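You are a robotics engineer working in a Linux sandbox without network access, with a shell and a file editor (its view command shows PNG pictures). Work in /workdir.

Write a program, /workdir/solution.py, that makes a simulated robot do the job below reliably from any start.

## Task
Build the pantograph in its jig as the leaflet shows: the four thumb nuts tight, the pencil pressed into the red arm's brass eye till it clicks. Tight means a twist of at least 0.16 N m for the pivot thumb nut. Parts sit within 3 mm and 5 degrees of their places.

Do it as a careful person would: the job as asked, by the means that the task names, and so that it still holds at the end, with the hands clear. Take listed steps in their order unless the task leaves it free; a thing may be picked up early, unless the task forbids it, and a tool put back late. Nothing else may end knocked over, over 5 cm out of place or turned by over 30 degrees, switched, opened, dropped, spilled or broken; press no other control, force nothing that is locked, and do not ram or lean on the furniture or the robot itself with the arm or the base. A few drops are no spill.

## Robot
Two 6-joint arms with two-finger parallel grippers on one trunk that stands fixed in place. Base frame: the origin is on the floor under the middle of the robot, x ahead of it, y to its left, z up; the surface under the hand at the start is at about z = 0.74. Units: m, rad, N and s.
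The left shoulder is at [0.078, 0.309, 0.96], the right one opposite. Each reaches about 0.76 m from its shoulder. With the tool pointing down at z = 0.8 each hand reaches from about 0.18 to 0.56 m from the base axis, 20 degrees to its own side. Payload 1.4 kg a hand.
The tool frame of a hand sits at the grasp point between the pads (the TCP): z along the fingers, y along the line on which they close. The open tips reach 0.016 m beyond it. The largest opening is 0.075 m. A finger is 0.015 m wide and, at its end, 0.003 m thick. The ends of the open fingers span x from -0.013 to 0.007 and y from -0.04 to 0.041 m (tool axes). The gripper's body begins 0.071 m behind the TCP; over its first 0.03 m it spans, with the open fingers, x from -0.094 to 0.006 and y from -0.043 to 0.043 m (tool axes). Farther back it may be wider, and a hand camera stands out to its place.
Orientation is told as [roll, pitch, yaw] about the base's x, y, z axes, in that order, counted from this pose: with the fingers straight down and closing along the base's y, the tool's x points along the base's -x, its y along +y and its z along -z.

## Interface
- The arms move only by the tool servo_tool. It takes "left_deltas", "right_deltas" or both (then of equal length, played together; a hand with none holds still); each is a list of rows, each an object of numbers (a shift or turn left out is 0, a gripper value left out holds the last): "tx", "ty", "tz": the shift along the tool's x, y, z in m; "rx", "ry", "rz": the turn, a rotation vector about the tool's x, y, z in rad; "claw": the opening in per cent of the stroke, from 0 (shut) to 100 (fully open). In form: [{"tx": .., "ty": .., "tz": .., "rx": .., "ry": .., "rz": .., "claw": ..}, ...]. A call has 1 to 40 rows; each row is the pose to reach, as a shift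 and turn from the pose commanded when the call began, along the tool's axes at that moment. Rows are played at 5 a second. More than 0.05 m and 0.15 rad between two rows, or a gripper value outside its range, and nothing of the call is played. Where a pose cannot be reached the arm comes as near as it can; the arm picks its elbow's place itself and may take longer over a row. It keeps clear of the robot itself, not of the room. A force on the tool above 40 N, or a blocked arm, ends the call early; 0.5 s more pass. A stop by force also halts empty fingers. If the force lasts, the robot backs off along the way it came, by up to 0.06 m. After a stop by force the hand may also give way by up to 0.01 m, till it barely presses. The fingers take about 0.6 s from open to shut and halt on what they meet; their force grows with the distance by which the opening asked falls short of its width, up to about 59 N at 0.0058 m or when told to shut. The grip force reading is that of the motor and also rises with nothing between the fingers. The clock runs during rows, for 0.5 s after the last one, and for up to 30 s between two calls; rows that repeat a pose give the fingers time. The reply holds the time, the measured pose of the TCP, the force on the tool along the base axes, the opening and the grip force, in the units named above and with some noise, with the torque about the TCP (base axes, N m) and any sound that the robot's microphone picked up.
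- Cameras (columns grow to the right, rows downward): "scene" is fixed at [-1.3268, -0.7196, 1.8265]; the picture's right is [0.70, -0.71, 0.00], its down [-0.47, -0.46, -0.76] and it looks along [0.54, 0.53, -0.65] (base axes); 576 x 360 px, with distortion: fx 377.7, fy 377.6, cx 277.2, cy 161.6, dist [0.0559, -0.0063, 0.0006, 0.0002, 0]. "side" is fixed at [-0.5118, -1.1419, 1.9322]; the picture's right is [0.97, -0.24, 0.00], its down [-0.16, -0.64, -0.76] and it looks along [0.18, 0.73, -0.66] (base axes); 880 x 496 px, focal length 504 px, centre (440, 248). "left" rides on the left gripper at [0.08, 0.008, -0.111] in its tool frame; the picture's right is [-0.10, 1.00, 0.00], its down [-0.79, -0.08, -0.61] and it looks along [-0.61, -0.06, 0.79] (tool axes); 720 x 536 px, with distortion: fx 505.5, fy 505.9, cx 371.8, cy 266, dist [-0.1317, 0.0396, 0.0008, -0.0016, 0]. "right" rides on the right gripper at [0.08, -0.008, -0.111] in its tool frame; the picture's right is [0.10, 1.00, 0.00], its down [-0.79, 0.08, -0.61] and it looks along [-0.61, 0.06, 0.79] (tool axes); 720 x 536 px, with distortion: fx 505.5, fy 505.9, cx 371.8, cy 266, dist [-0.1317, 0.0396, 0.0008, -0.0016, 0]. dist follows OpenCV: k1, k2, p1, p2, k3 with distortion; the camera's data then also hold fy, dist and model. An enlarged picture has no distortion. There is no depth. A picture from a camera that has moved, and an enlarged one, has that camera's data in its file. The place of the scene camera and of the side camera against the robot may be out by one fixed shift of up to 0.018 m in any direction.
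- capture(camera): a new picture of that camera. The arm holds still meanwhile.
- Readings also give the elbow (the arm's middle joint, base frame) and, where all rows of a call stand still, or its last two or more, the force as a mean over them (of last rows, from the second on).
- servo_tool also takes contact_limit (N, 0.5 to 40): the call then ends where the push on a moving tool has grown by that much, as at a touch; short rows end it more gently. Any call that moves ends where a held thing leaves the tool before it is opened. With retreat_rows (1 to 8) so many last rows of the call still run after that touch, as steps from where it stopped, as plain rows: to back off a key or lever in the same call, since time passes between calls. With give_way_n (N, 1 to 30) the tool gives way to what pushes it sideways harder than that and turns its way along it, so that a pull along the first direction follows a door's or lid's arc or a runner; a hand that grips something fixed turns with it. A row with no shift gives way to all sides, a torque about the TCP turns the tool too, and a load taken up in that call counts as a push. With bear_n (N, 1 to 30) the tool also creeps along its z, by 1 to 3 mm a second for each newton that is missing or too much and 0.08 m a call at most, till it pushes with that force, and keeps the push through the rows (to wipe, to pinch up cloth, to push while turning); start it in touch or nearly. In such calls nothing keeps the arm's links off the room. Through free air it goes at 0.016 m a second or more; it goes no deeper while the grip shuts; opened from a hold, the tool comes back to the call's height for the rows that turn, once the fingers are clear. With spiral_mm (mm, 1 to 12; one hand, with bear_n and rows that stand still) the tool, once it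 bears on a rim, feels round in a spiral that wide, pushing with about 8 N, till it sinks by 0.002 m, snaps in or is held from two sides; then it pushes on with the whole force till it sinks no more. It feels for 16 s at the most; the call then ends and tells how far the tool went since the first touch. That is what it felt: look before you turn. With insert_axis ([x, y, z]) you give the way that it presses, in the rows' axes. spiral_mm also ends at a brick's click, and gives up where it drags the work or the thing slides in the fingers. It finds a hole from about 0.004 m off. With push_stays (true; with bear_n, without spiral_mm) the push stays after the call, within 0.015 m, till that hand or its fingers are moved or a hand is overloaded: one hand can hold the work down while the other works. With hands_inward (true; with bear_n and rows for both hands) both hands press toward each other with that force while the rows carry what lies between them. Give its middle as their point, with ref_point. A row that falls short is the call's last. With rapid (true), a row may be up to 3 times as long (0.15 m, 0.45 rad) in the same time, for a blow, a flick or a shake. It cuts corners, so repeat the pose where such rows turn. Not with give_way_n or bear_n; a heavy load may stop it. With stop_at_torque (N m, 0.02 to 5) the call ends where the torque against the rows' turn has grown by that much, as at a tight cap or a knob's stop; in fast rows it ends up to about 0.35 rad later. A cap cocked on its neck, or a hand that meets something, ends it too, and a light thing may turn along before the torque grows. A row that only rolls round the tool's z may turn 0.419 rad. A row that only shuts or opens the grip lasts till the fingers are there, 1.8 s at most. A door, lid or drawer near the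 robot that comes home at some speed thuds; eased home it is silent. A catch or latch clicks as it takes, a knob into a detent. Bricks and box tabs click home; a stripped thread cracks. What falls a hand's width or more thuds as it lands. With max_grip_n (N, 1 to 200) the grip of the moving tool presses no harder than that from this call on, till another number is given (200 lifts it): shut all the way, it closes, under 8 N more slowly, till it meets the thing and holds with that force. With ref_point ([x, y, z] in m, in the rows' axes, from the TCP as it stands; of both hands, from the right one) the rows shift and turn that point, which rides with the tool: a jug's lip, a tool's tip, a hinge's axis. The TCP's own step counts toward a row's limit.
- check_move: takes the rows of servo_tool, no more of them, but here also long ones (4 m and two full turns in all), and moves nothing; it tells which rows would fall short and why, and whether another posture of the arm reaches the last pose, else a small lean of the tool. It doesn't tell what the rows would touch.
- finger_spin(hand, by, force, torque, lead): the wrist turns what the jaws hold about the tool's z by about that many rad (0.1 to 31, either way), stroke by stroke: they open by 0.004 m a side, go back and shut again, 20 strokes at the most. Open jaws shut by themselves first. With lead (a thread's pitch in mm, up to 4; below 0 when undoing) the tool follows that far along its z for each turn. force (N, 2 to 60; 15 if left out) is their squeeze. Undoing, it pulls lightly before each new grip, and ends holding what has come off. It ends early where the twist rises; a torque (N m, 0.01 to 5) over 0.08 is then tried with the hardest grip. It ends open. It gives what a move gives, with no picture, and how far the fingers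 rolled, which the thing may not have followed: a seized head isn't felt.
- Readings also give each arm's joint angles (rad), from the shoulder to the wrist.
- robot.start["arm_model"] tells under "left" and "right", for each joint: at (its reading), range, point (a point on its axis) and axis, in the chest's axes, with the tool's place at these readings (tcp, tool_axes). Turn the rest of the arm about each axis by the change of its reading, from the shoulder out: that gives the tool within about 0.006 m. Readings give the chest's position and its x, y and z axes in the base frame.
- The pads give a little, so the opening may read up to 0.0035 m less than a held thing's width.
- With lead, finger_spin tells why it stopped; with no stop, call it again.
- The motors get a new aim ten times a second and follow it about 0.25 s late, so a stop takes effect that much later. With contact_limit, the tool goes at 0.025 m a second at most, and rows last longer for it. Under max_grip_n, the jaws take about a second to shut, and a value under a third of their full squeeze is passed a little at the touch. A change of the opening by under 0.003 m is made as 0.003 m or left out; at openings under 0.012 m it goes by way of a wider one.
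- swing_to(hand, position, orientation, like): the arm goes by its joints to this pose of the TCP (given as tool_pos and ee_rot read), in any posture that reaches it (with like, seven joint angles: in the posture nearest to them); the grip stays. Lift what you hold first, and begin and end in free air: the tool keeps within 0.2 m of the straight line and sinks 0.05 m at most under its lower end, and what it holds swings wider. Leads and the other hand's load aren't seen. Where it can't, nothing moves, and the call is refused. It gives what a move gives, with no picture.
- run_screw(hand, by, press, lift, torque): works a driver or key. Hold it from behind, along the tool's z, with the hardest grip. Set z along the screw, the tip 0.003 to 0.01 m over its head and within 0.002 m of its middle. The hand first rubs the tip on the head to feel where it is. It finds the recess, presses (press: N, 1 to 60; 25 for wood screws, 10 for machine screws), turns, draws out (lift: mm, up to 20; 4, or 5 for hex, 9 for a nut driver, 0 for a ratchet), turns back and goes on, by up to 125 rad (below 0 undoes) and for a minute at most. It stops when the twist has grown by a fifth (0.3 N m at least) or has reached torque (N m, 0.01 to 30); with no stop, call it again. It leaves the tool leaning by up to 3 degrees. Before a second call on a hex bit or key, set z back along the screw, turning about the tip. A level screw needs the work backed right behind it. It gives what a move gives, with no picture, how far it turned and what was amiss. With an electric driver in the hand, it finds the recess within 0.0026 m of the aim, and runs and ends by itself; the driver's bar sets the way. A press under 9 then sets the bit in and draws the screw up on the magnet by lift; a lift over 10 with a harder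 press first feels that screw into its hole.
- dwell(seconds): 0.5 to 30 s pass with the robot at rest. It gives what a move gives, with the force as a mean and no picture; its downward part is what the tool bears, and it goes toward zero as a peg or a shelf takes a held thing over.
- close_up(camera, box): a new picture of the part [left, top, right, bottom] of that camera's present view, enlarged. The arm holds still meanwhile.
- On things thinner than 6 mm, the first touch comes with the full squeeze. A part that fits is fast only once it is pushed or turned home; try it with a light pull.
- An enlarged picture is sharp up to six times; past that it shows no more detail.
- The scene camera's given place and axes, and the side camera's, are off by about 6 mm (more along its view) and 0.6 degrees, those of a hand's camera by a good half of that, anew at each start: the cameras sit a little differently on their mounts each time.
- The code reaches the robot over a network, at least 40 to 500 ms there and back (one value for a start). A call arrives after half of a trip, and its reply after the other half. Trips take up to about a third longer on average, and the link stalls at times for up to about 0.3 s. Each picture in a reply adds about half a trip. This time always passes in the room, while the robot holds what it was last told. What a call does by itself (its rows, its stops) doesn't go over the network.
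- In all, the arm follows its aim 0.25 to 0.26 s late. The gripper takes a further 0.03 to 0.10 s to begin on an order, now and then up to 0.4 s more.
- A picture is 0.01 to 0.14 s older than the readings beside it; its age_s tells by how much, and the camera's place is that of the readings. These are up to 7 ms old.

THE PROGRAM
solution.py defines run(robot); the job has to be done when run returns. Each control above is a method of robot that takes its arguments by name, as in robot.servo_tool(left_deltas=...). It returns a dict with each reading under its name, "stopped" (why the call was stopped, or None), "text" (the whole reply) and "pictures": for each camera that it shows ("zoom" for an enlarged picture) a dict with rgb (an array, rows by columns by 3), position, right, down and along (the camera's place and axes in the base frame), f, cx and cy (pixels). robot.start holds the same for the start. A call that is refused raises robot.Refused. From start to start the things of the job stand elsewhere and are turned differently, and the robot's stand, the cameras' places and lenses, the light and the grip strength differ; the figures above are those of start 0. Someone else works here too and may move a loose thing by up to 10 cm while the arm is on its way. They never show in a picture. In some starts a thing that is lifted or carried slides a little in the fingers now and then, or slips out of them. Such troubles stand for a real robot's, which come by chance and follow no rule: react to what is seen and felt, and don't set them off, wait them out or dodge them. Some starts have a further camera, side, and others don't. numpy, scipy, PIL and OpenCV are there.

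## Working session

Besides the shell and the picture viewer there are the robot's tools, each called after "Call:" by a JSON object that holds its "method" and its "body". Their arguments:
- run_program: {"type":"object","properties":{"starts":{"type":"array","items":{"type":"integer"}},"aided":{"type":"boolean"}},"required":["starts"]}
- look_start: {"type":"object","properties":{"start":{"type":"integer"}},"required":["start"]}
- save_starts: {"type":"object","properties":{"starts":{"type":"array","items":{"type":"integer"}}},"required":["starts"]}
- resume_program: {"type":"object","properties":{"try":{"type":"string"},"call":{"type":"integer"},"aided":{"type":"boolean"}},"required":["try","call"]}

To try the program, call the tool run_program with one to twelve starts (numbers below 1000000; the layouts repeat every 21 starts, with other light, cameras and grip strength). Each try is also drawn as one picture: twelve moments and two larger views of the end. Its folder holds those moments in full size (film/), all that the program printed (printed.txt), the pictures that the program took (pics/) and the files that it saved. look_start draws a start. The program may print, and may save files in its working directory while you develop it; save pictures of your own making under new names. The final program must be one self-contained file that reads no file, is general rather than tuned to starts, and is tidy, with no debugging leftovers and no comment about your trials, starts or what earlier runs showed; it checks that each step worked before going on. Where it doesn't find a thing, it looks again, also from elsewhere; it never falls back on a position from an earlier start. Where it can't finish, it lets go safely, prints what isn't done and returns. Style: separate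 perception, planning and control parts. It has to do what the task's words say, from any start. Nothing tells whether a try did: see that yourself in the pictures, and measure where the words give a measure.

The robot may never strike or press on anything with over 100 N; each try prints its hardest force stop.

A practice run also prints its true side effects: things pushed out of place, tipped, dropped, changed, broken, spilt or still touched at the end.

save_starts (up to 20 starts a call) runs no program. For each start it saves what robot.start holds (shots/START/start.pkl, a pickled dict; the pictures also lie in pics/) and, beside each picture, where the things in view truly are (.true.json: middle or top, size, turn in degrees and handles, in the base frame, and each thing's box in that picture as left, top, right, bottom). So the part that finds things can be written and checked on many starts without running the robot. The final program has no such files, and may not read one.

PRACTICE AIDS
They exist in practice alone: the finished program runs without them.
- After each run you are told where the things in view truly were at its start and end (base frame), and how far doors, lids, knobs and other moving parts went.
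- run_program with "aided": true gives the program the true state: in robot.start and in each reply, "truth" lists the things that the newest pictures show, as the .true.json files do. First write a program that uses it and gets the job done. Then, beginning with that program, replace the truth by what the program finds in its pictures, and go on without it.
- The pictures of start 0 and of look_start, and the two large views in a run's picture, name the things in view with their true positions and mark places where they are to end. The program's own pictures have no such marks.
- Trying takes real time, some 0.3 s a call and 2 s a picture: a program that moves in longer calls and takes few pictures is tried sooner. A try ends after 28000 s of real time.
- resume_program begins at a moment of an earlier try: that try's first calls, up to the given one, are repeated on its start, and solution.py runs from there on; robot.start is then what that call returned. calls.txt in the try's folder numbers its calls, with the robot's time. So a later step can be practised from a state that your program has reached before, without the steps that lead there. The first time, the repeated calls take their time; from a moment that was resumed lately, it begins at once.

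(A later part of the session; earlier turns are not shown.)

```bash
cd /workdir; cat src/25_robot.py src/30_vision.py src/35_jig.py
```

```text
# ----------------------------------------------------------------------------
# The robot: its gripper's shape and its arms' kinematics
# ----------------------------------------------------------------------------

STROKE = 0.075
FINGER_PIECES = [np.array(points) / 1000 for points in (
    [(7.3, 0, 12.8), (7.3, 2.2, 12.8), (-7, 0, 15), (-7, 3, 15), (7.5, 0, -16), (7.5, 7, -16),
     (-31, 0, -16), (-31, 6, -16)],
    [(7.5, 0, -16), (7.5, 7, -16), (-31, 0, -16), (-31, 6, -16), (8, 0, -71), (8, 24, -71), (8, 24, -55),
     (-66, 0, -50), (-66, 8, -50), (-94, 0, -66), (-94, 12, -66)])]
FINGER_SOLIDS = {side: [Solid(piece * (1, side, 1)) for piece in FINGER_PIECES] for side in (-1, 1)}
PALM = Solid(box_corners((-0.096, -0.048, -0.105), (0.010, 0.048, -0.068)))
RAIL = Solid(box_corners((-0.02, -0.075, -0.09), (0.011, 0.075, -0.066)))
WRIST = Solid(box_corners((-0.085, -0.04, -0.21), (-0.005, 0.04, -0.105)))
CAMERA_BODY = Solid(box_corners((-0.016, -0.02, -0.022), (0.008, 0.02, 0.003))).at(pose((0.08, 0, -0.111), ry(-0.657)))
HAND_OUTLINE = np.vstack([skin(PALM, 0.03), skin(RAIL, 0.03), skin(WRIST, 0.04), skin(CAMERA_BODY, 0.03),
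                          box_corners((0, -0.045, -0.03), (0, 0.045, 0.015))])

HARD_RANGE = np.array([[-2.58, 3.01], [-1.53, 2.05], [0.45, 3.05], [-1.53, 1.53], [0.04, 3.1], [-2.05, 2.05]])
JOINT_RANGE = HARD_RANGE + np.outer([0.03, 0.05, 0.08, 0.04, 0.04, 0.04], [1, -1])
LINKS = np.array([(0.02, 0, 0), (0, 0, 0.264), (-0.06, 0, 0.245), (0, 0, 0.074), (0, 0, 0), (0.044, 0, 0.1663)])
LINK_MASSES = ((1, 1.4, (0, 0, 0.13)), (2, 1.0, (-0.05, 0, 0.12)), (3, 0.45, (0, 0, 0.05)),
               (4, 0.4, (0, 0, 0)), (5, 0.8, (0, 0, 0.07)))


def fingers(opening):
    return [solid.at(pose(Y * side * opening / 2)) for side in (-1, 1) for solid in FINGER_SOLIDS[side]]


def finger_edges(opening):
    """The fingers' outer front edges and their ends, in the tool's frame."""
    parts = []
    for side in (-1, 1):
        tip, knee, bend, root = (np.array([(7.25, 1.57, 12.8), (7.3, 6.8, -16.4), (7.5, 7.2, -16.4), (7.55, 23.3, -54.9)])
                                 / 1000 + Y * opening / 2) * (1, side, 1)
        parts += [line_edges(tip, knee, -side * Y, 14, DARK, 0.08), line_edges(bend, root, -side * Y, 14, DARK, 0.12),
                  line_edges(tip, tip - side * Y * 0.002, -Z, 3, DARK, 0.3)]
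    return join(parts)


def tool_turn(yaw, lean):
    """Fingers down, then leaning ahead by lean with the camera behind and low, then turned by yaw."""
    return rz(yaw) @ ry(-lean) @ DOWN


class Chain:
    """An arm's six joints, as the motors' readings have them."""

    def __init__(self, side, shoulder):
        self.side, self.shoulder = side, np.array(shoulder, float)
        self.axes = np.array([Z * side, Y, Y, Y, X * side, Z * side])

    def frames(self, q):
        s, T, frames = self.side, pose(self.shoulder), []
        for R, link in zip((rz(s * q[0]), ry(q[1]), ry(q[2]), ry(q[3]), rx(s * (q[4] - np.pi / 2)), rz(s * q[5])), LINKS):
            frames.append(pose(T[:3, 3], T[:3, :3] @ R))
            T = pose(apply(frames[-1], link), frames[-1][:3, :3])
        return np.array(frames + [T])

    def tool(self, q):
        return self.frames(q)[6]

    def jacobian(self, q, point=(0, 0, 0)):
        """How a point of the tool shifts and turns with each joint, in the base's axes."""
        frames = self.frames(q)
        axes = np.einsum("jab,jb->ja", frames[:6, :3, :3], self.axes)
        return np.vstack([np.cross(axes, apply(frames[6], point) - frames[:6, :3, 3]).T, axes.T])

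    def weight(self, q):
        """The torque of the arm's own weight on each joint."""
        frames = self.frames(q)
        axes = np.einsum("jab,jb->ja", frames[:6, :3, :3], self.axes)
        torque = np.zeros(6)
        for link, mass, centre in LINK_MASSES:
            arm = apply(frames[link], centre) - frames[:6, :3, 3]
            torque += 9.81 * mass * (arm[:, 0] * axes[:, 1] - arm[:, 1] * axes[:, 0]) * (np.arange(6) <= link)
        return torque

    def body_room(self, q):
        """How far the hand is from the plate and the foot on which the arm stands."""
        x, y, z = (apply(self.tool(q), HAND_OUTLINE) - self.shoulder).T
        plate = np.maximum.reduce([x - 0.12, -self.side * y - 0.148, abs(z + 0.1265) - 0.0075])
        return min(plate.min(), np.maximum(np.hypot(x, y) - 0.05, z - 0.051).min())

    def joints(self, T):
        """Joint angles for tool poses. A pose out of reach gives a straight elbow."""
        R = T[..., :3, :3]
        wrist = T[..., :3, 3] - R @ LINKS[5] - self.shoulder
        azimuth = np.arctan2(wrist[..., 1], wrist[..., 0])
        c, s = np.cos(azimuth)[..., None], np.sin(azimuth)[..., None]
        out, across, up = c * R[..., 0, :] + s * R[..., 1, :], c * R[..., 1, :] - s * R[..., 0, :], R[..., 2, :]
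        pitch = np.arctan2(out[..., 2], up[..., 2]) % (2 * np.pi)
        c, s = np.cos(pitch)[..., None], np.sin(pitch)[..., None]
        first, last = c * out - s * up, s * out + c * up
        roll, spin = np.arctan2(-across[..., 2], last[..., 2]), np.arctan2(-first[..., 1], first[..., 0])
        r = np.hypot(wrist[..., 0], wrist[..., 1]) - LINKS[0, 0] - LINKS[3, 2] * np.sin(pitch)
        z = wrist[..., 2] - LINKS[3, 2] * np.cos(pitch)
        upper, lower = LINKS[1, 2], norm(LINKS[2])
        bend = np.arccos(np.clip((r * r + z * z - upper ** 2 - lower ** 2) / (2 * upper * lower), -1, 1))
        shoulder = np.arctan2(r, z) - np.arctan2(lower * np.sin(bend), upper + lower * np.cos(bend))
        elbow = bend + np.arctan2(-LINKS[2, 0], LINKS[2, 2])
        return np.stack([self.side * azimuth, shoulder, elbow, pitch - shoulder - elbow,
                         self.side * roll + np.pi / 2, self.side * spin], -1)


def joint_room(q):
    """How far the joints are from their nearest limit."""
    return np.minimum(q - JOINT_RANGE[:, 0], JOINT_RANGE[:, 1] - q).min(-1)
# ----------------------------------------------------------------------------
# Perception: pictures, and the fitting of edge models to them
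# ----------------------------------------------------------------------------

class Fit(namedtuple("Fit", "pose information support count")):
    @property
    def merit(self):
        return self.support * self.count ** 0.5


def reported_pose(data):
    u, _, vt = np.linalg.svd(np.stack([data["right"], data["down"], data["along"]], 1))
    return pose(data["position"], u @ vt)


class Picture:
    """One picture, with its lens, its camera's pose and what hides parts of it."""

    def __init__(self, data, camera):
        self.rgb, self.pose = np.asarray(data["rgb"]), camera
        self.height, self.width = self.rgb.shape[:2]
        self.f = np.array([data["f"], data.get("fy", data["f"])])
        self.centre = np.array([data["cx"], data["cy"]]) - 0.5
        self.dist = np.array(data.get("dist", np.zeros(5)), float)
        self.smooth = cv2.GaussianBlur(self.rgb.astype(np.float32), (0, 0), 0.8)
        self.hidden = np.zeros((self.height, self.width), np.uint8)
        self.blockers = []

    @property
    def eye(self):
        return self.pose[:3, 3]

    def project(self, points):
        p = (np.asarray(points, float) - self.eye) @ self.pose[:3, :3]
        xy = p[..., :2] / np.maximum(p[..., 2:], 1e-3)
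        x, y = xy[..., 0], xy[..., 1]
        r2 = np.minimum(x * x + y * y, 1.5)
        k1, k2, p1, p2, k3 = self.dist
        gain = 1 + r2 * (k1 + r2 * (k2 + r2 * k3))
        near = r2 < 1.5
        bent = np.stack([x * gain + near * (2 * p1 * x * y + p2 * (r2 + 2 * x * x)),
                         y * gain + near * (2 * p2 * x * y + p1 * (r2 + 2 * y * y))], -1)
        return self.centre + self.f * bent

    def rays(self, pixels):
        K = np.array([[self.f[0], 0, self.centre[0]], [0, self.f[1], self.centre[1]], [0, 0, 1]])
        xy = cv2.undistortPointsIter(np.array(pixels, float).reshape(-1, 1, 2), K, self.dist,
                                     None, None, (3, 30, 1e-8)).reshape(-1, 2)
        return unit(np.c_[xy, np.ones(len(xy))]) @ self.pose[:3, :3].T

    def on_level(self, pixels, z):
        rays = self.rays(pixels)
        return self.eye + rays * ((z - self.eye[2]) / np.minimum(rays[:, 2], -1e-3))[:, None]

    def nearest(self, pixel, point, firmness):
        """What a pixel shows nearest to a point, where a change of height counts firmness times as much."""
        ray = self.rays(pixel)[0]
        weighted = ray * (1, 1, firmness ** 2)
        return self.eye + ray * ((point - self.eye) @ weighted) / (ray @ weighted)

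    def scale(self, point):
        """Pixels per metre at a point."""
        return self.f[0] / max((point - self.eye) @ self.pose[:3, 2], 0.02)

    def shows(self, pixels, border=2):
        at = np.round(np.clip(pixels, -9, 9999)).astype(int)
        u, v = at[..., 0], at[..., 1]
        inside = (u >= border) & (v >= border) & (u < self.width - border) & (v < self.height - border)
        return inside & (self.hidden[np.clip(v, 0, self.height - 1), np.clip(u, 0, self.width - 1)] == 0)

    def sees(self, points):
        seen = self.shows(self.project(points))
        for solid in self.blockers:
            seen &= ~solid.hides(points, self.eye, -0.0003)
        return seen

    def sample(self, image, pixels):
        at = np.asarray(pixels, np.float32).reshape(len(pixels), -1, 2)
        found = cv2.remap(image, at[..., 0], at[..., 1], cv2.INTER_LINEAR, borderMode=cv2.BORDER_REPLICATE)
        return found.reshape(np.shape(pixels)[:-1] + image.shape[2:])

    def colours(self, pixels):
        return self.sample(self.smooth, pixels)

    def paint(self, mask, points, grow=0):
        """Fills the convex outline of some points in a mask."""
        ahead = (points - self.eye) @ self.pose[:3, 2] > 0.005
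        if ahead.sum() >= 3:
            outline = cv2.convexHull(np.clip(self.project(points[ahead]), -4000, 4000).astype(np.float32))
            outline = np.round(outline * 4).astype(np.int32)
            cv2.fillConvexPoly(mask, outline, 1, shift=2)
            if grow >= 1:
                cv2.polylines(mask, [outline], True, 1, int(2 * grow), shift=2)
        return mask

    def without(self, solids=(), grow=3, blockers=()):
        """A copy in which the outlines of some solids are hidden, and all that lies behind the blockers."""
        other = copy.copy(self)
        other.hidden, other.blockers = self.hidden.copy(), self.blockers + list(blockers)
        for solid in solids:
            other.paint(other.hidden, solid.corners, grow)
        return other


def seek_edges(picture, edges, T, reach):
    """Looks across each model edge for the picture's edge, up to reach pixels away."""
    edges = some(edges, picture.sees(apply(T, edges.point)))
    placed = moved(edges, T)
    at = picture.project(placed.point)
    along = unit(picture.project(placed.point + placed.tangent * 1e-4) - at)
    normal = np.c_[-along[:, 1], along[:, 0]]
    inward = picture.project(placed.point + placed.inward * 1e-4) - at
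    normal *= np.where((normal * inward).sum(1) < 0, -1, 1)[:, None]
    keep = picture.shows(at + 2 * normal) & picture.shows(at - 2 * normal)
    if not keep.any():
        return np.zeros((0, 3)), np.zeros((0, 2)), np.zeros((0, 2)), np.zeros(0)
    at, normal, along, colour = at[keep], normal[keep], along[keep], edges.colour[keep]
    steps = np.arange(-reach - 2, reach + 2.01, 0.5)
    track = at[:, None] + normal[:, None] * steps[:, None]
    values = sum(picture.colours(track + k * along[:, None]) for k in (-1, 0, 1)) / 3
    slope = np.gradient(values, 0.5, axis=1) / np.sqrt(values.mean(2, keepdims=True) + 10)
    strength = np.where(colour.any(1)[:, None], np.einsum("nsc,nc->ns", slope, colour), np.linalg.norm(slope, axis=2))
    strength *= picture.shows(track, 0)
    peak = np.zeros(strength.shape, bool)
    peak[:, 2:-2] = (strength[:, 2:-2] >= strength[:, 1:-3]) & (strength[:, 2:-2] > strength[:, 3:-1])
    merit = np.sqrt(np.maximum(strength, 0)) * peak * np.exp(-0.6 * (steps / reach) ** 2)
    best, rows = merit.argmax(1), np.arange(len(at))
    top = strength[rows, best] * peak[rows, best]
    mass = np.maximum(strength - 0.6 * top[:, None], 0) * (abs(steps - steps[best, None]) <= 1.5)
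    offset = (mass * steps).sum(1) / (mass.sum(1) + 1e-9)
    return edges.point[keep], at + normal * offset[:, None], normal, np.clip((top - 0.15) / 0.35, 0, 1)


def balanced_share(met, normals):
    """The share of edge points that are met. Those of a rare direction count more, as they alone fix a slide."""
    rarity = (normals @ np.linalg.inv(normals.T @ normals + 5 * np.eye(2)) * normals).sum(1)
    return float(np.average(met, weights=rarity))


def fit_edges(views, T, covariance, reaches, prior=None, noise=0.5, swell=0.0001):
    """Fits one pose to views: pairs of a picture and a model that maps the eye to its visible edges.

    All edges may seem to lie too far in or out together, by about swell.
    """
    prior = T if prior is None else prior
    stiffness = np.linalg.inv(covariance)
    for reach in reaches:
        found = [seek_edges(picture, model(apply(inv(T), picture.eye)), T, reach) for picture, model in views]
        count = sum(len(f[0]) for f in found)
        if count < 6:
            return Fit(prior, np.zeros((6, 6)), 0.0, count)
        for tolerance in (0.6, 0.35, 0.25):
            rows, misses, weights, swellings = [], [], [], []
            for (picture, _), (points, pixels, normal, weight) in zip(views, found):
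                at = picture.project(apply(T, points) + np.vstack([0 * X, T[:3, :3].T * 1e-5])[:, None])
                slope = ((at[1:] - at[0]) * normal).sum(2).T / 1e-5
                rows.append(np.c_[slope, np.cross(points, slope)])
                misses.append(((pixels - at[0]) * normal).sum(1))
                weights.append(weight)
                swellings.append(np.linalg.norm(slope, axis=1) * swell)
            J, miss, weight, swelling = map(np.concatenate, (rows, misses, weights, swellings))
            limit = max(reach * tolerance, 0.5)
            trust = weight / (1 + (miss / limit) ** 2) ** 2 / max(noise, reach / 4) ** 2
            shared = trust * swelling
            weighted = J.T * trust - np.outer(J.T @ shared, shared) / (1 + shared @ swelling)
            information = weighted @ J
            step = np.linalg.solve(information + stiffness, weighted @ miss - stiffness @ to_twist(inv(prior) @ T))
            T = T @ from_twist(step)
    met = (weight > 0.3) & (abs(miss - J @ step) < max(1.0, reach / 2.2))
    return Fit(T, information, balanced_share(met, np.vstack([normal for _, _, normal, _ in found])), count)


def narrowing(first, last=2):
    """Search reaches from first down to last pixels."""
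    last = float(np.clip(last, 2, 20))
    first = float(np.clip(first, last, 50))
    return [int(round(r)) for r in np.geomspace(first, last, 2 + int(np.log(first / last) / 0.45))]

WOOD = (1, 0.3, 0)


def jig_edges(taken=()):
    parts = [line_edges(a, b, BOARD.mean(0) - (a + b) / 2, int(norm(b - a) / 0.009), WOOD, 0.02)
             for a, b in zip(BOARD, np.roll(BOARD, -1, 0))]
    parts += [outline_edges(square(SEAT[s], 0.0184), 6, DARK) for s in POST_SEATS if s not in taken]
    parts += [ring_edges(screw, 0.005, 12, DARK) for screw in SCREWS]
    parts.append(ring_edges(SEAT["pencil"], 0.0058, 14, DARK))
    if "anchor" not in taken:
        parts.append(outline_edges(square(SEAT["anchor"], 0.0325), 8, DARK))
    return join(parts)


def dark_spots(picture):
    """Pixels of small dark spots that lie in light wood."""
    red = picture.smooth[..., 0]
    around = cv2.morphologyEx(red, cv2.MORPH_CLOSE, np.ones((45, 45), np.uint8))
    count, labels, stats, centres = cv2.connectedComponentsWithStats((red < 0.76 * around).astype(np.uint8))
    spots = []
    for (_, _, w, h, area), centre in zip(stats[1:], centres[1:]):
        place = picture.on_level(centre, TABLE + JIG_THICKNESS)[0]
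        size = area / picture.scale(place) ** 2
        if not 1.5e-5 < size < 1.5e-3 or max(w, h) > 3.5 * min(w, h):
            continue
        a = np.arange(16) * np.pi / 8
        ring = picture.colours(centre + (0.8 * np.array([w, h]) + 3) * np.c_[np.cos(a), np.sin(a)])
        wood = (ring[:, 0] > 1.15 * ring[:, 2]) & (ring[:, 1] > 0.68 * ring[:, 0]) & (ring[:, 0] > ring[:, 1])
        if wood.mean() > 0.55:
            spots.append(centre)
    return np.array(spots).reshape(-1, 2)


def detect_jig(picture):
    """Finds the jig without a guess: its pose as this picture's camera pose has it, or None."""
    spots = dark_spots(picture)
    if len(spots) < 3:
        return None
    marks = np.vstack([list(SEAT.values()), SCREWS])
    seen = picture.on_level(spots, TABLE + JIG_THICKNESS) @ [1, 1j, 0]
    known = marks @ [1, 1j, 0]
    guesses = {}
    for i, j in itertools.combinations(range(len(seen)), 2):
        for k, m in itertools.permutations(range(len(known)), 2):
            turn = (seen[j] - seen[i]) / (known[m] - known[k])
            if abs(abs(turn) - 1) > 0.22 or abs(np.angle(turn)) > 0.9:
                continue
            gaps = abs(seen[:, None] - (seen[i] + (known - known[k]) * turn))
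            pairs = tuple((int(s), n) for n, s in enumerate(gaps.argmin(0)) if gaps[s, n] < 0.018)
            if len(pairs) >= 3:
                origin = seen[i] - known[k] * turn
                guesses[pairs] = pose((origin.real, origin.imag, TABLE + JIG_THICKNESS), rz(np.angle(turn)))
    edges, best = jig_edges(), None
    for pairs in sorted(guesses, key=len, reverse=True)[:10]:
        T, (s, n) = guesses[pairs], np.array(pairs).T
        for _ in range(4):
            at = picture.project(apply(T, marks[n]))
            J = np.stack([(picture.project(apply(T @ from_twist(d * 1e-5), marks[n])) - at).ravel() / 1e-5
                          for d in np.eye(6)], 1)
            miss = spots[s] - at
            trust = np.repeat(1 / (9 + 0.2 * (miss ** 2).sum(1)), 2)
            stiffness = np.linalg.inv(spread(0.04, 0.06))
            T = T @ from_twist(np.linalg.solve(J.T @ (J * trust[:, None]) + stiffness, J.T @ (trust * miss.ravel())
                                               - stiffness @ to_twist(inv(guesses[pairs]) @ T)))
        fit = fit_edges([(picture, lambda eye: edges)], T, spread(0.03, 0.08), (12, 8, 5, 3, 2))
        if fit.support > 0.6 and fit.count > 60 and (best is None or fit.support > best.support):
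            best = fit
        if best and best.support > 0.85:
            break
    return best
```

```bash
cd /workdir; cat src/40_parts.py src/45_calibration.py
```

```text
# ----------------------------------------------------------------------------
# Perception: finding loose things by their colours and outlines
# ----------------------------------------------------------------------------

# Limits on the logarithms of a pixel's light, red, blue (each over green) and cyan (blue over red),
# all against the table's. A material may have several sets of limits.
MATERIALS = {
    "black": ({"light": (-9, -0.25), "red": (0.09, 0.38), "blue": (-0.05, 0.4)},
              {"light": (-9, -0.62), "red": (0.01, 0.54), "blue": (-0.22, 0.4), "cyan": (-9, 0.08)}),
    "white": ({"light": (-0.4, 9), "red": (0.1, 0.37), "blue": (-0.04, 0.4)},),
    "steel": ({"light": (-0.6, 9), "red": (0.08, 0.38), "blue": (-0.05, 0.4)},),
    "teal": ({"light": (-9, 0.3), "cyan": (0.075, 0.7), "red": (-0.7, 0.05), "blue": (-0.06, 0.28)},
             {"light": (-0.5, 0.45), "cyan": (-0.03, 0.7), "red": (-0.1, 0.13), "blue": (0.07, 0.25)}),
    "blue": ({"red": (-0.9, 0.12), "blue": (0.28, 9)},),
    "red": ({"red": (0.6, 9), "blue": (-0.09, 0.4)},),
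    "yellow": ({"light": (0, 9), "red": (0.08, 0.5), "blue": (-9, -0.24)},),
    "gold": ({"red": (0.1, 1.0), "blue": (-9, -0.45)}, {"red": (0.08, 0.42), "blue": (-9, -0.27)}),
    "brown": ({"light": (-9, 0.2), "red": (0.47, 0.85), "blue": (-0.55, -0.08)},),
    "wood": ({"light": (-0.4, 9), "red": (0.15, 0.52), "blue": (-0.27, -0.04)},),
    "table": ({"light": (-0.7, 9), "red": (-0.08, 0.09), "blue": (-0.14, 0.09), "cyan": (-0.2, 0.1)},),
}
USUAL_TABLE = np.array([115, 148, 125])
Finding = namedtuple("Finding", "kind pose score")
Match = namedtuple("Match", "gain cover pose")


def table_colour(picture):
    colours = picture.smooth[::4, ::4][picture.hidden[::4, ::4] == 0]
    red, green, blue = colours.T
    table = colours[(green > 1.1 * red) & (green > 1.02 * blue) & (blue > 0.85 * red) & (green > 50)]
    return np.median(table, 0) if len(table) > 600 else None


class Materials(dict):
    """For each material, how well each pixel fits it: from 0 to 1, and 0 where hidden."""

    def __init__(self, picture, table):
        red, green, blue = np.log((picture.smooth + 4) / (table + 4)).astype(np.float32).transpose(2, 0, 1)
        glare = np.clip((picture.smooth[..., 1] - 215) / 40, 0, 1)
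        self.channels = {"light": green, "red": red - green, "blue": (blue - green) * (1 + 0.7 * glare), "cyan": blue - red}
        self.visible = (picture.hidden == 0).astype(np.float32)

    def __missing__(self, stuff):
        fits = [np.minimum.reduce([np.minimum(self.channels[name] - low, high - self.channels[name])
                                   / (0.25 if name == "light" else 0.06) for name, (low, high) in limits.items()])
                for limits in MATERIALS[stuff]]
        self[stuff] = np.clip(0.5 + np.maximum.reduce(fits), 0, 1) * self.visible
        return self[stuff]


def window(image, low, high):
    """A part of an image, with zeros beyond its border."""
    return cv2.warpAffine(image, np.array([[1.0, 0, -low[0]], [0, 1, -low[1]]]), tuple(map(int, high - low)),
                          flags=cv2.INTER_NEAREST)


def match_outline(picture, materials, shape, T, reach=0, firmness=100):
    """How well a shape covers its materials, at the best shift within reach pixels, and its pose there."""
    pieces = [(piece.stuff, piece.solid.at(T)) for piece in shape.pieces if piece.solid]
    middle = pieces[0][1].middle
    rim = int(np.clip(0.004 * picture.scale(middle), 3, 14))
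    at = np.clip(picture.project(apply(T, shape.corners)), -300, 1000)
    low, high = at.min(0).astype(int) - rim - 1, at.max(0).astype(int) + rim + 2
    labels = np.zeros((high - low)[::-1], np.uint8)
    stuffs = list(dict.fromkeys(stuff for stuff, _ in pieces))
    for stuff, solid in sorted(pieces, key=lambda piece: -norm(piece[1].middle - picture.eye)):
        outline = cv2.convexHull(((picture.project(solid.corners) - low) * 4).round().astype(np.int32))
        cv2.fillConvexPoly(labels, outline, 1 + stuffs.index(stuff), shift=2)
    gain = 0
    ground = np.maximum(*(window(materials[stuff], low - reach, high + reach) for stuff in ("table", "wood")))
    for label, stuff in enumerate(stuffs, 1):
        inside = (labels == label).astype(np.float32)
        around = cv2.dilate(inside, np.ones((2 * rim + 1, 2 * rim + 1), np.uint8)) * (labels == 0)
        image = window(materials[stuff], low - reach, high + reach)
        gain += (cv2.matchTemplate(image, inside - 0.4 * around, cv2.TM_CCORR)
                 - 0.5 * cv2.matchTemplate(ground * (1 - image), inside, cv2.TM_CCORR))
    _, best, _, place = cv2.minMaxLoc(gain)
    point = picture.nearest(picture.project(middle) + place - reach, middle, firmness)
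    return Match(best, best / (1 + np.count_nonzero(labels)), shifted(T, point - middle))


def surrounded(picture, materials, centre, radius, stuff):
    """The share of a material on a visible circle of pixels."""
    pixels = centre + radius * ring_edges(0, 1, 48).point[:, :2]
    shown = picture.shows(pixels)
    return picture.sample(materials[stuff], pixels)[shown].sum() / max(shown.sum(), 20)


@functools.cache
def resting_poses(kind):
    """The ways in which a thing may rest on a floor at z = 0, with its main piece over the origin."""
    steps = np.arange(24) * np.pi / 12
    turns = [rz(a) for a in steps[:{"thumb nut": 1, "pencil": 0, "post holder": 12}.get(kind, 6)]]
    tilts = {"pivot post": (1.57, 1.05), "tracer post": (1.57, 1.05), "anchor block": (1.57,), "pencil": (1.75, 1.35)}
    turns += [rz(a) @ ry(tilt) for a in steps for tilt in tilts.get(kind, ())]
    shape = SHAPES[kind]
    return [pose(-R @ shape.solids[0].middle * (1, 1, 0) - Z * (shape.corners @ R[2]).min(), R) for R in turns]


def in_own_axes(T, shift, turn, about):
    """The covariance of T's twist, from deviations in the base's axes at one of its points."""
    carry = adjoint(inv(T) @ pose(apply(T, about)))
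    return carry @ spread(shift, turn) @ carry.T


def refine(picture, shape, T, reach, tilt, shift=0.01, rise=0.0004):
    covariance = in_own_axes(T, (shift, shift, rise), (tilt, tilt, 0.2), shape.solids[0].middle)
    return fit_edges([(picture, shape.edges)], T, covariance, narrowing(reach, 3 * shape.roughness * picture.scale(T[:3, 3])))


def blobs(mask, thinnest=3):
    mask = cv2.morphologyEx(mask.astype(np.uint8), cv2.MORPH_OPEN, np.ones((thinnest, thinnest), np.uint8))
    count, labels, stats, centres = cv2.connectedComponentsWithStats(mask)
    return [(labels == k, stats[k], centres[k]) for k in np.argsort(-stats[:, 4])[:40] if k and stats[k, 4] > 40]


def rate(picture, materials, kind, fit):
    """How much a fitted pose explains, and how far it can be believed."""
    shape = SHAPES[kind]
    shown = picture.shows(picture.project(apply(fit.pose, shape.corners))).mean()
    rare = 0.3 < fit.pose[2, 2] < 0.9 or (kind == "anchor block" and fit.pose[2, 2] < 0.9)
    match = match_outline(picture, materials, shape, fit.pose, 1)
    return (match.gain * (0.5 + fit.support) * (0.85 if rare else 1),
            Finding(kind, fit.pose, min(0.5 * (match.cover + fit.support * shown), 0.25 + fit.support)))


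def best_pose(picture, materials, kind, pixel, floor, reach):
    """Tries all ways of resting for a thing whose main piece shows near a pixel."""
    shape, matches = SHAPES[kind], []
    for rest in resting_poses(kind):
        point = picture.on_level(pixel, floor + apply(rest, shape.solids[0].middle)[2])[0]
        matches.append(match_outline(picture, materials, shape, shifted(rest, (*point[:2], floor)), reach))
    matches.sort(key=lambda match: -match.gain)
    if matches[0].cover < 0.3:
        return None
    tried = matches[:2]
    for tilted in (lambda T: T[2, 2] > 0.9, lambda T: abs(T[2, 2]) < 0.3):
        tried += [m for m in matches[2:] if tilted(m.pose) and m.gain > 0.75 * matches[0].gain][:1]
    scale = picture.scale(matches[0].pose[:3, 3])
    fits = [refine(picture, shape, m.pose, max(3, 0.0025 * scale), tilt=0.02 if m.pose[2, 2] > 0.9 else 0.08) for m in tried]
    return max((rate(picture, materials, kind, fit) for fit in fits), key=lambda rated: rated[0])[1]


def find_compact(picture, materials, kind, floor_at, known=()):
    """Finds things of a kind that is about as long as wide. floor_at maps a pixel to the floor under it."""
    shape, found, seeds = SHAPES[kind], [], []
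    main = shape.solids[0]
    explained = np.zeros_like(picture.hidden)
    for solid in known:
        picture.paint(explained, solid.corners, 2)
    for thinnest in (3, 3, *(int(picture.f[0] / parts) | 1 for parts in (75, 46))):
        mask = (materials[shape.pieces[0].stuff] > 0.5) & (explained == 0)
        for _, (_, _, width, height, area), centre in blobs(mask, thinnest):
            floor, ground = floor_at(centre)
            size = picture.scale(picture.on_level(centre, floor)[0]) * main.radius
            if not 0.4 < area / size ** 2 < 9 or max(width, height) > 8 * size:
                continue
            ground = "brown" if kind == "pencil in stand" else ground
            if ground is None or surrounded(picture, materials, centre, max(width, height) / 2 + 0.3 * size, ground) < 0.2:
                continue
            if any(norm(centre - seed) < 0.25 * size for seed in seeds):
                continue
            seeds.append(centre)
            reach = int(max(0.5 * size, max(width, height) / 2 - 0.5 * size))
            finding = best_pose(picture, materials, kind, centre, floor, reach)
            if finding and finding.score > (0.62 if kind == "thumb nut" else 0.55):
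                found.append(finding)
                picture.paint(explained, apply(finding.pose, shape.corners), 3)
    return found


def guess_bar(picture, stuff, pixels, half, top):
    """The pose of a level arm with its top at a given height that covers some pixels, and the share of it that shows."""
    points = picture.on_level(pixels, top - 0.001)
    middle = np.median(points, 0)
    for _ in range(3):
        _, sizes, axes = np.linalg.svd(points - points.mean(0), full_matrices=False)
        aside = abs((points - middle) @ axes[1])
        points, middle = points[aside <= max(0.013, np.median(aside))], points.mean(0)
    length, width = sizes[:2] / np.sqrt(len(points))
    if length < 0.014 or not 0.003 < width < 0.009:
        return None
    axis = -axes[0] * np.sign(axes[0, 0])
    along = np.arange(-0.35, 0.35, 0.002)
    track = picture.project(middle + axis * along[:, None, None] + axes[1] * np.array([-0.0055, 0.0055])[:, None])
    profile = (2 * picture.sample(stuff, track).max(1) - 1) * picture.shows(track).all(1)
    apart = abs(along - along[:, None])
    score = (np.where(apart < half, 1, -1.0 * (apart < half + 0.02)) * profile).sum(1)
    best = score.argmax()
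    if (score > score[best] - 1.5).sum() > 8 or score[best] < 22:
        return None
    T = pose((middle + axis * along[best]) * (1, 1, 0) + Z * (top - ARM_THICKNESS), rz(heading(axis)))
    return T, score[best] * 0.001 / half


def refine_bar(picture, shape, T, reach, rise, slope):
    covariance = in_own_axes(T, (0.01, 0.01, rise), (0, 0, 0.2), shape.middle) + spread(0, (0.006 + 0.3 * slope, slope, 0))
    scale = picture.scale(T[:3, 3])
    return fit_edges([(picture, shape.edges)], T, covariance, narrowing(reach * scale, 3 * shape.roughness * scale))


def find_bars(picture, materials, kind, floor_under, astray):
    """Finds the arms of a kind. They lie on their rest; one that has gone astray may lie at any height and slope."""
    shape, found = SHAPES[kind], []
    stuff, half = materials[shape.pieces[0].stuff] * (picture.hidden == 0), shape.pieces[0].half[0]
    ways = [(REST_TOP, 0.0004, 0.01)] + [(TABLE + height, 0.004, 0.1) for height in np.arange(6 * astray) * 0.01]
    for mask, _, _ in blobs(stuff > 0.5)[:4]:
        options = []
        for bottom, rise, slope in ways:
            guess = guess_bar(picture, stuff, np.argwhere(mask)[::7, ::-1], half, bottom + ARM_THICKNESS)
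            if guess is None:
                continue
            fit = refine_bar(picture, shape, guess[0], 0.003, rise, slope)
            underside = apply(fit.pose, np.outer((-0.8, 0, 0.8), X * half))
            if fit.support - slope > 0.6 and all(point[2] > floor_under(point) - 0.003 for point in underside):
                options.append((fit.support - slope, fit, guess[1]))
        if options:
            _, fit, share = max(options, key=lambda option: option[0])
            T = fit.pose
            if kind == "pencil arm":
                ends = picture.project(apply(T, [[(x, y, ARM_THICKNESS) for y in (-0.006, 0.006)] for x in (PITCH, -PITCH)]))
                red = (2 * picture.sample(stuff, ends).mean(1) - 1) * picture.shows(ends).all(1)
                T = T @ pose(R=rz(np.pi * (red[0] > red[1] + 0.5)))
            found.append(Finding(kind, T, fit.support * min(1.0, 0.5 + 0.6 * share)))
    return found
# ----------------------------------------------------------------------------
# Perception: where a hand truly is. A Kalman filter learns from the pictures how each
# arm differs from its readings.
# ----------------------------------------------------------------------------

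PLAY = np.array([3.7, 1, 1, 1, 2, 1.4]) / 1000
WORK_POINT = np.array([0.42, 0, 0.8])


class Calibration:
    """Joint offsets, flex under weight, gear play, base and camera poses, and a local remainder."""
    OFFSET, FLEX, SLACK, BASE, CAMERA, LOCAL = (slice(6 * k, 6 * k + 6) for k in range(6))
    LOCAL_SPREAD = spread(0.0015, 0.0025)

    def __init__(self, chain, mount):
        self.chain, self.mount = chain, mount
        self.x = np.zeros(36)
        self.x[self.FLEX] = np.array([0, 0.6, 0.3, 3, 3, 0]) / 1000
        self.x[self.SLACK] = np.array([3.7, 0.9, 0, 0, 2, 1.4]) / 1000
        self.P = np.diag(np.r_[15, 25, 25, 55, 40, 55, 0.1, 0.6, 1.5, 4, 4, 0.1, 0.8, 0.5, 0.5, 0.7, 0.7, 0.5,
                               40, 40, 8, 7, 7, 50, 3, 3, 3, 6, 6, 6, np.zeros(6)] ** 2) / 1e6
        self.P[self.LOCAL, self.LOCAL] = self.LOCAL_SPREAD
        self.last = self.last_fix = None

    def base(self, x):
        return pose(WORK_POINT) @ from_twist(x[self.BASE]) @ pose(-WORK_POINT)

    def tool(self, q, slack, x=None, weight=None):
        x = self.x if x is None else x
        weight = self.chain.weight(q) if weight is None else weight
        T = self.base(x) @ self.chain.tool(q + x[self.OFFSET] + x[self.FLEX] * weight + x[self.SLACK] * slack)
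        return pose(T[:3, 3] + x[self.LOCAL][:3], rot(x[self.LOCAL][3:]) @ T[:3, :3])

    def camera(self, q, slack, x=None, weight=None):
        x = self.x if x is None else x
        return self.tool(q, slack, x, weight) @ self.mount @ from_twist(x[self.CAMERA])

    def motors(self, T):
        """The readings at which the tool stands at T, with the gear play centred; T may hold many poses."""
        x, T = self.x, np.array(T)
        T[..., :3, 3] -= x[self.LOCAL][:3]
        T[..., :3, :3] = rot(-x[self.LOCAL][3:]) @ T[..., :3, :3]
        q = self.chain.joints(inv(self.base(x)) @ T) - x[self.OFFSET]
        if q.ndim > 1:
            return q - x[self.FLEX] * (0, 10, 5.5, 0.4, 0, 0)
        return q - x[self.FLEX] * self.chain.weight(q - x[self.FLEX] * self.chain.weight(q))

    def drift(self, q):
        """Forgets the local remainder by as much as the hand has moved."""
        T = self.chain.tool(q)
        step = to_twist(inv(T if self.last is None else self.last) @ T)
        keep = np.exp(-0.03 - (norm(step[:3]) + 0.15 * norm(step[3:])) / 0.4)
        self.last = T
        scale = np.ones(36)
        scale[self.LOCAL] = keep
        self.x, self.P = self.x * scale, self.P * np.outer(scale, scale)
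        self.P[self.LOCAL, self.LOCAL] += (1 - keep ** 2) * self.LOCAL_SPREAD

    def sensitivity(self, q, slack, body):
        """How a body's apparent pose, in its own axes, changes with each parameter."""
        weight = self.chain.weight(q)
        seen = inv(self.camera(q, slack, self.x, weight)) @ body
        columns = [inv(body) @ self.camera(q, slack, self.x + 1e-6 * d, weight) @ seen for d in np.eye(36)]
        return -1e6 * np.array([(T[0, 3], T[1, 3], T[2, 3], T[2, 1], T[0, 2], T[1, 0]) for T in columns]).T

    def doubt(self, H):
        return H @ self.P @ H.T

    def learn(self, H, covariance, miss, information):
        """Takes in a fit that was made with the prior covariance and ended miss away from the prior."""
        stiffness = np.linalg.inv(covariance)
        gain = self.P @ H.T @ stiffness
        self.x = self.x + gain @ miss
        self.P = self.P - gain @ (covariance - np.linalg.inv(stiffness + information)) @ gain.T
        self.P = (self.P + self.P.T) / 2

    def observe(self, H, miss, noise):
        gain = self.P @ H.T @ np.linalg.inv(self.doubt(H) + noise)
        self.x, self.P = self.x + gain @ miss, self.P - gain @ H @ self.P
        self.P = (self.P + self.P.T) / 2
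```

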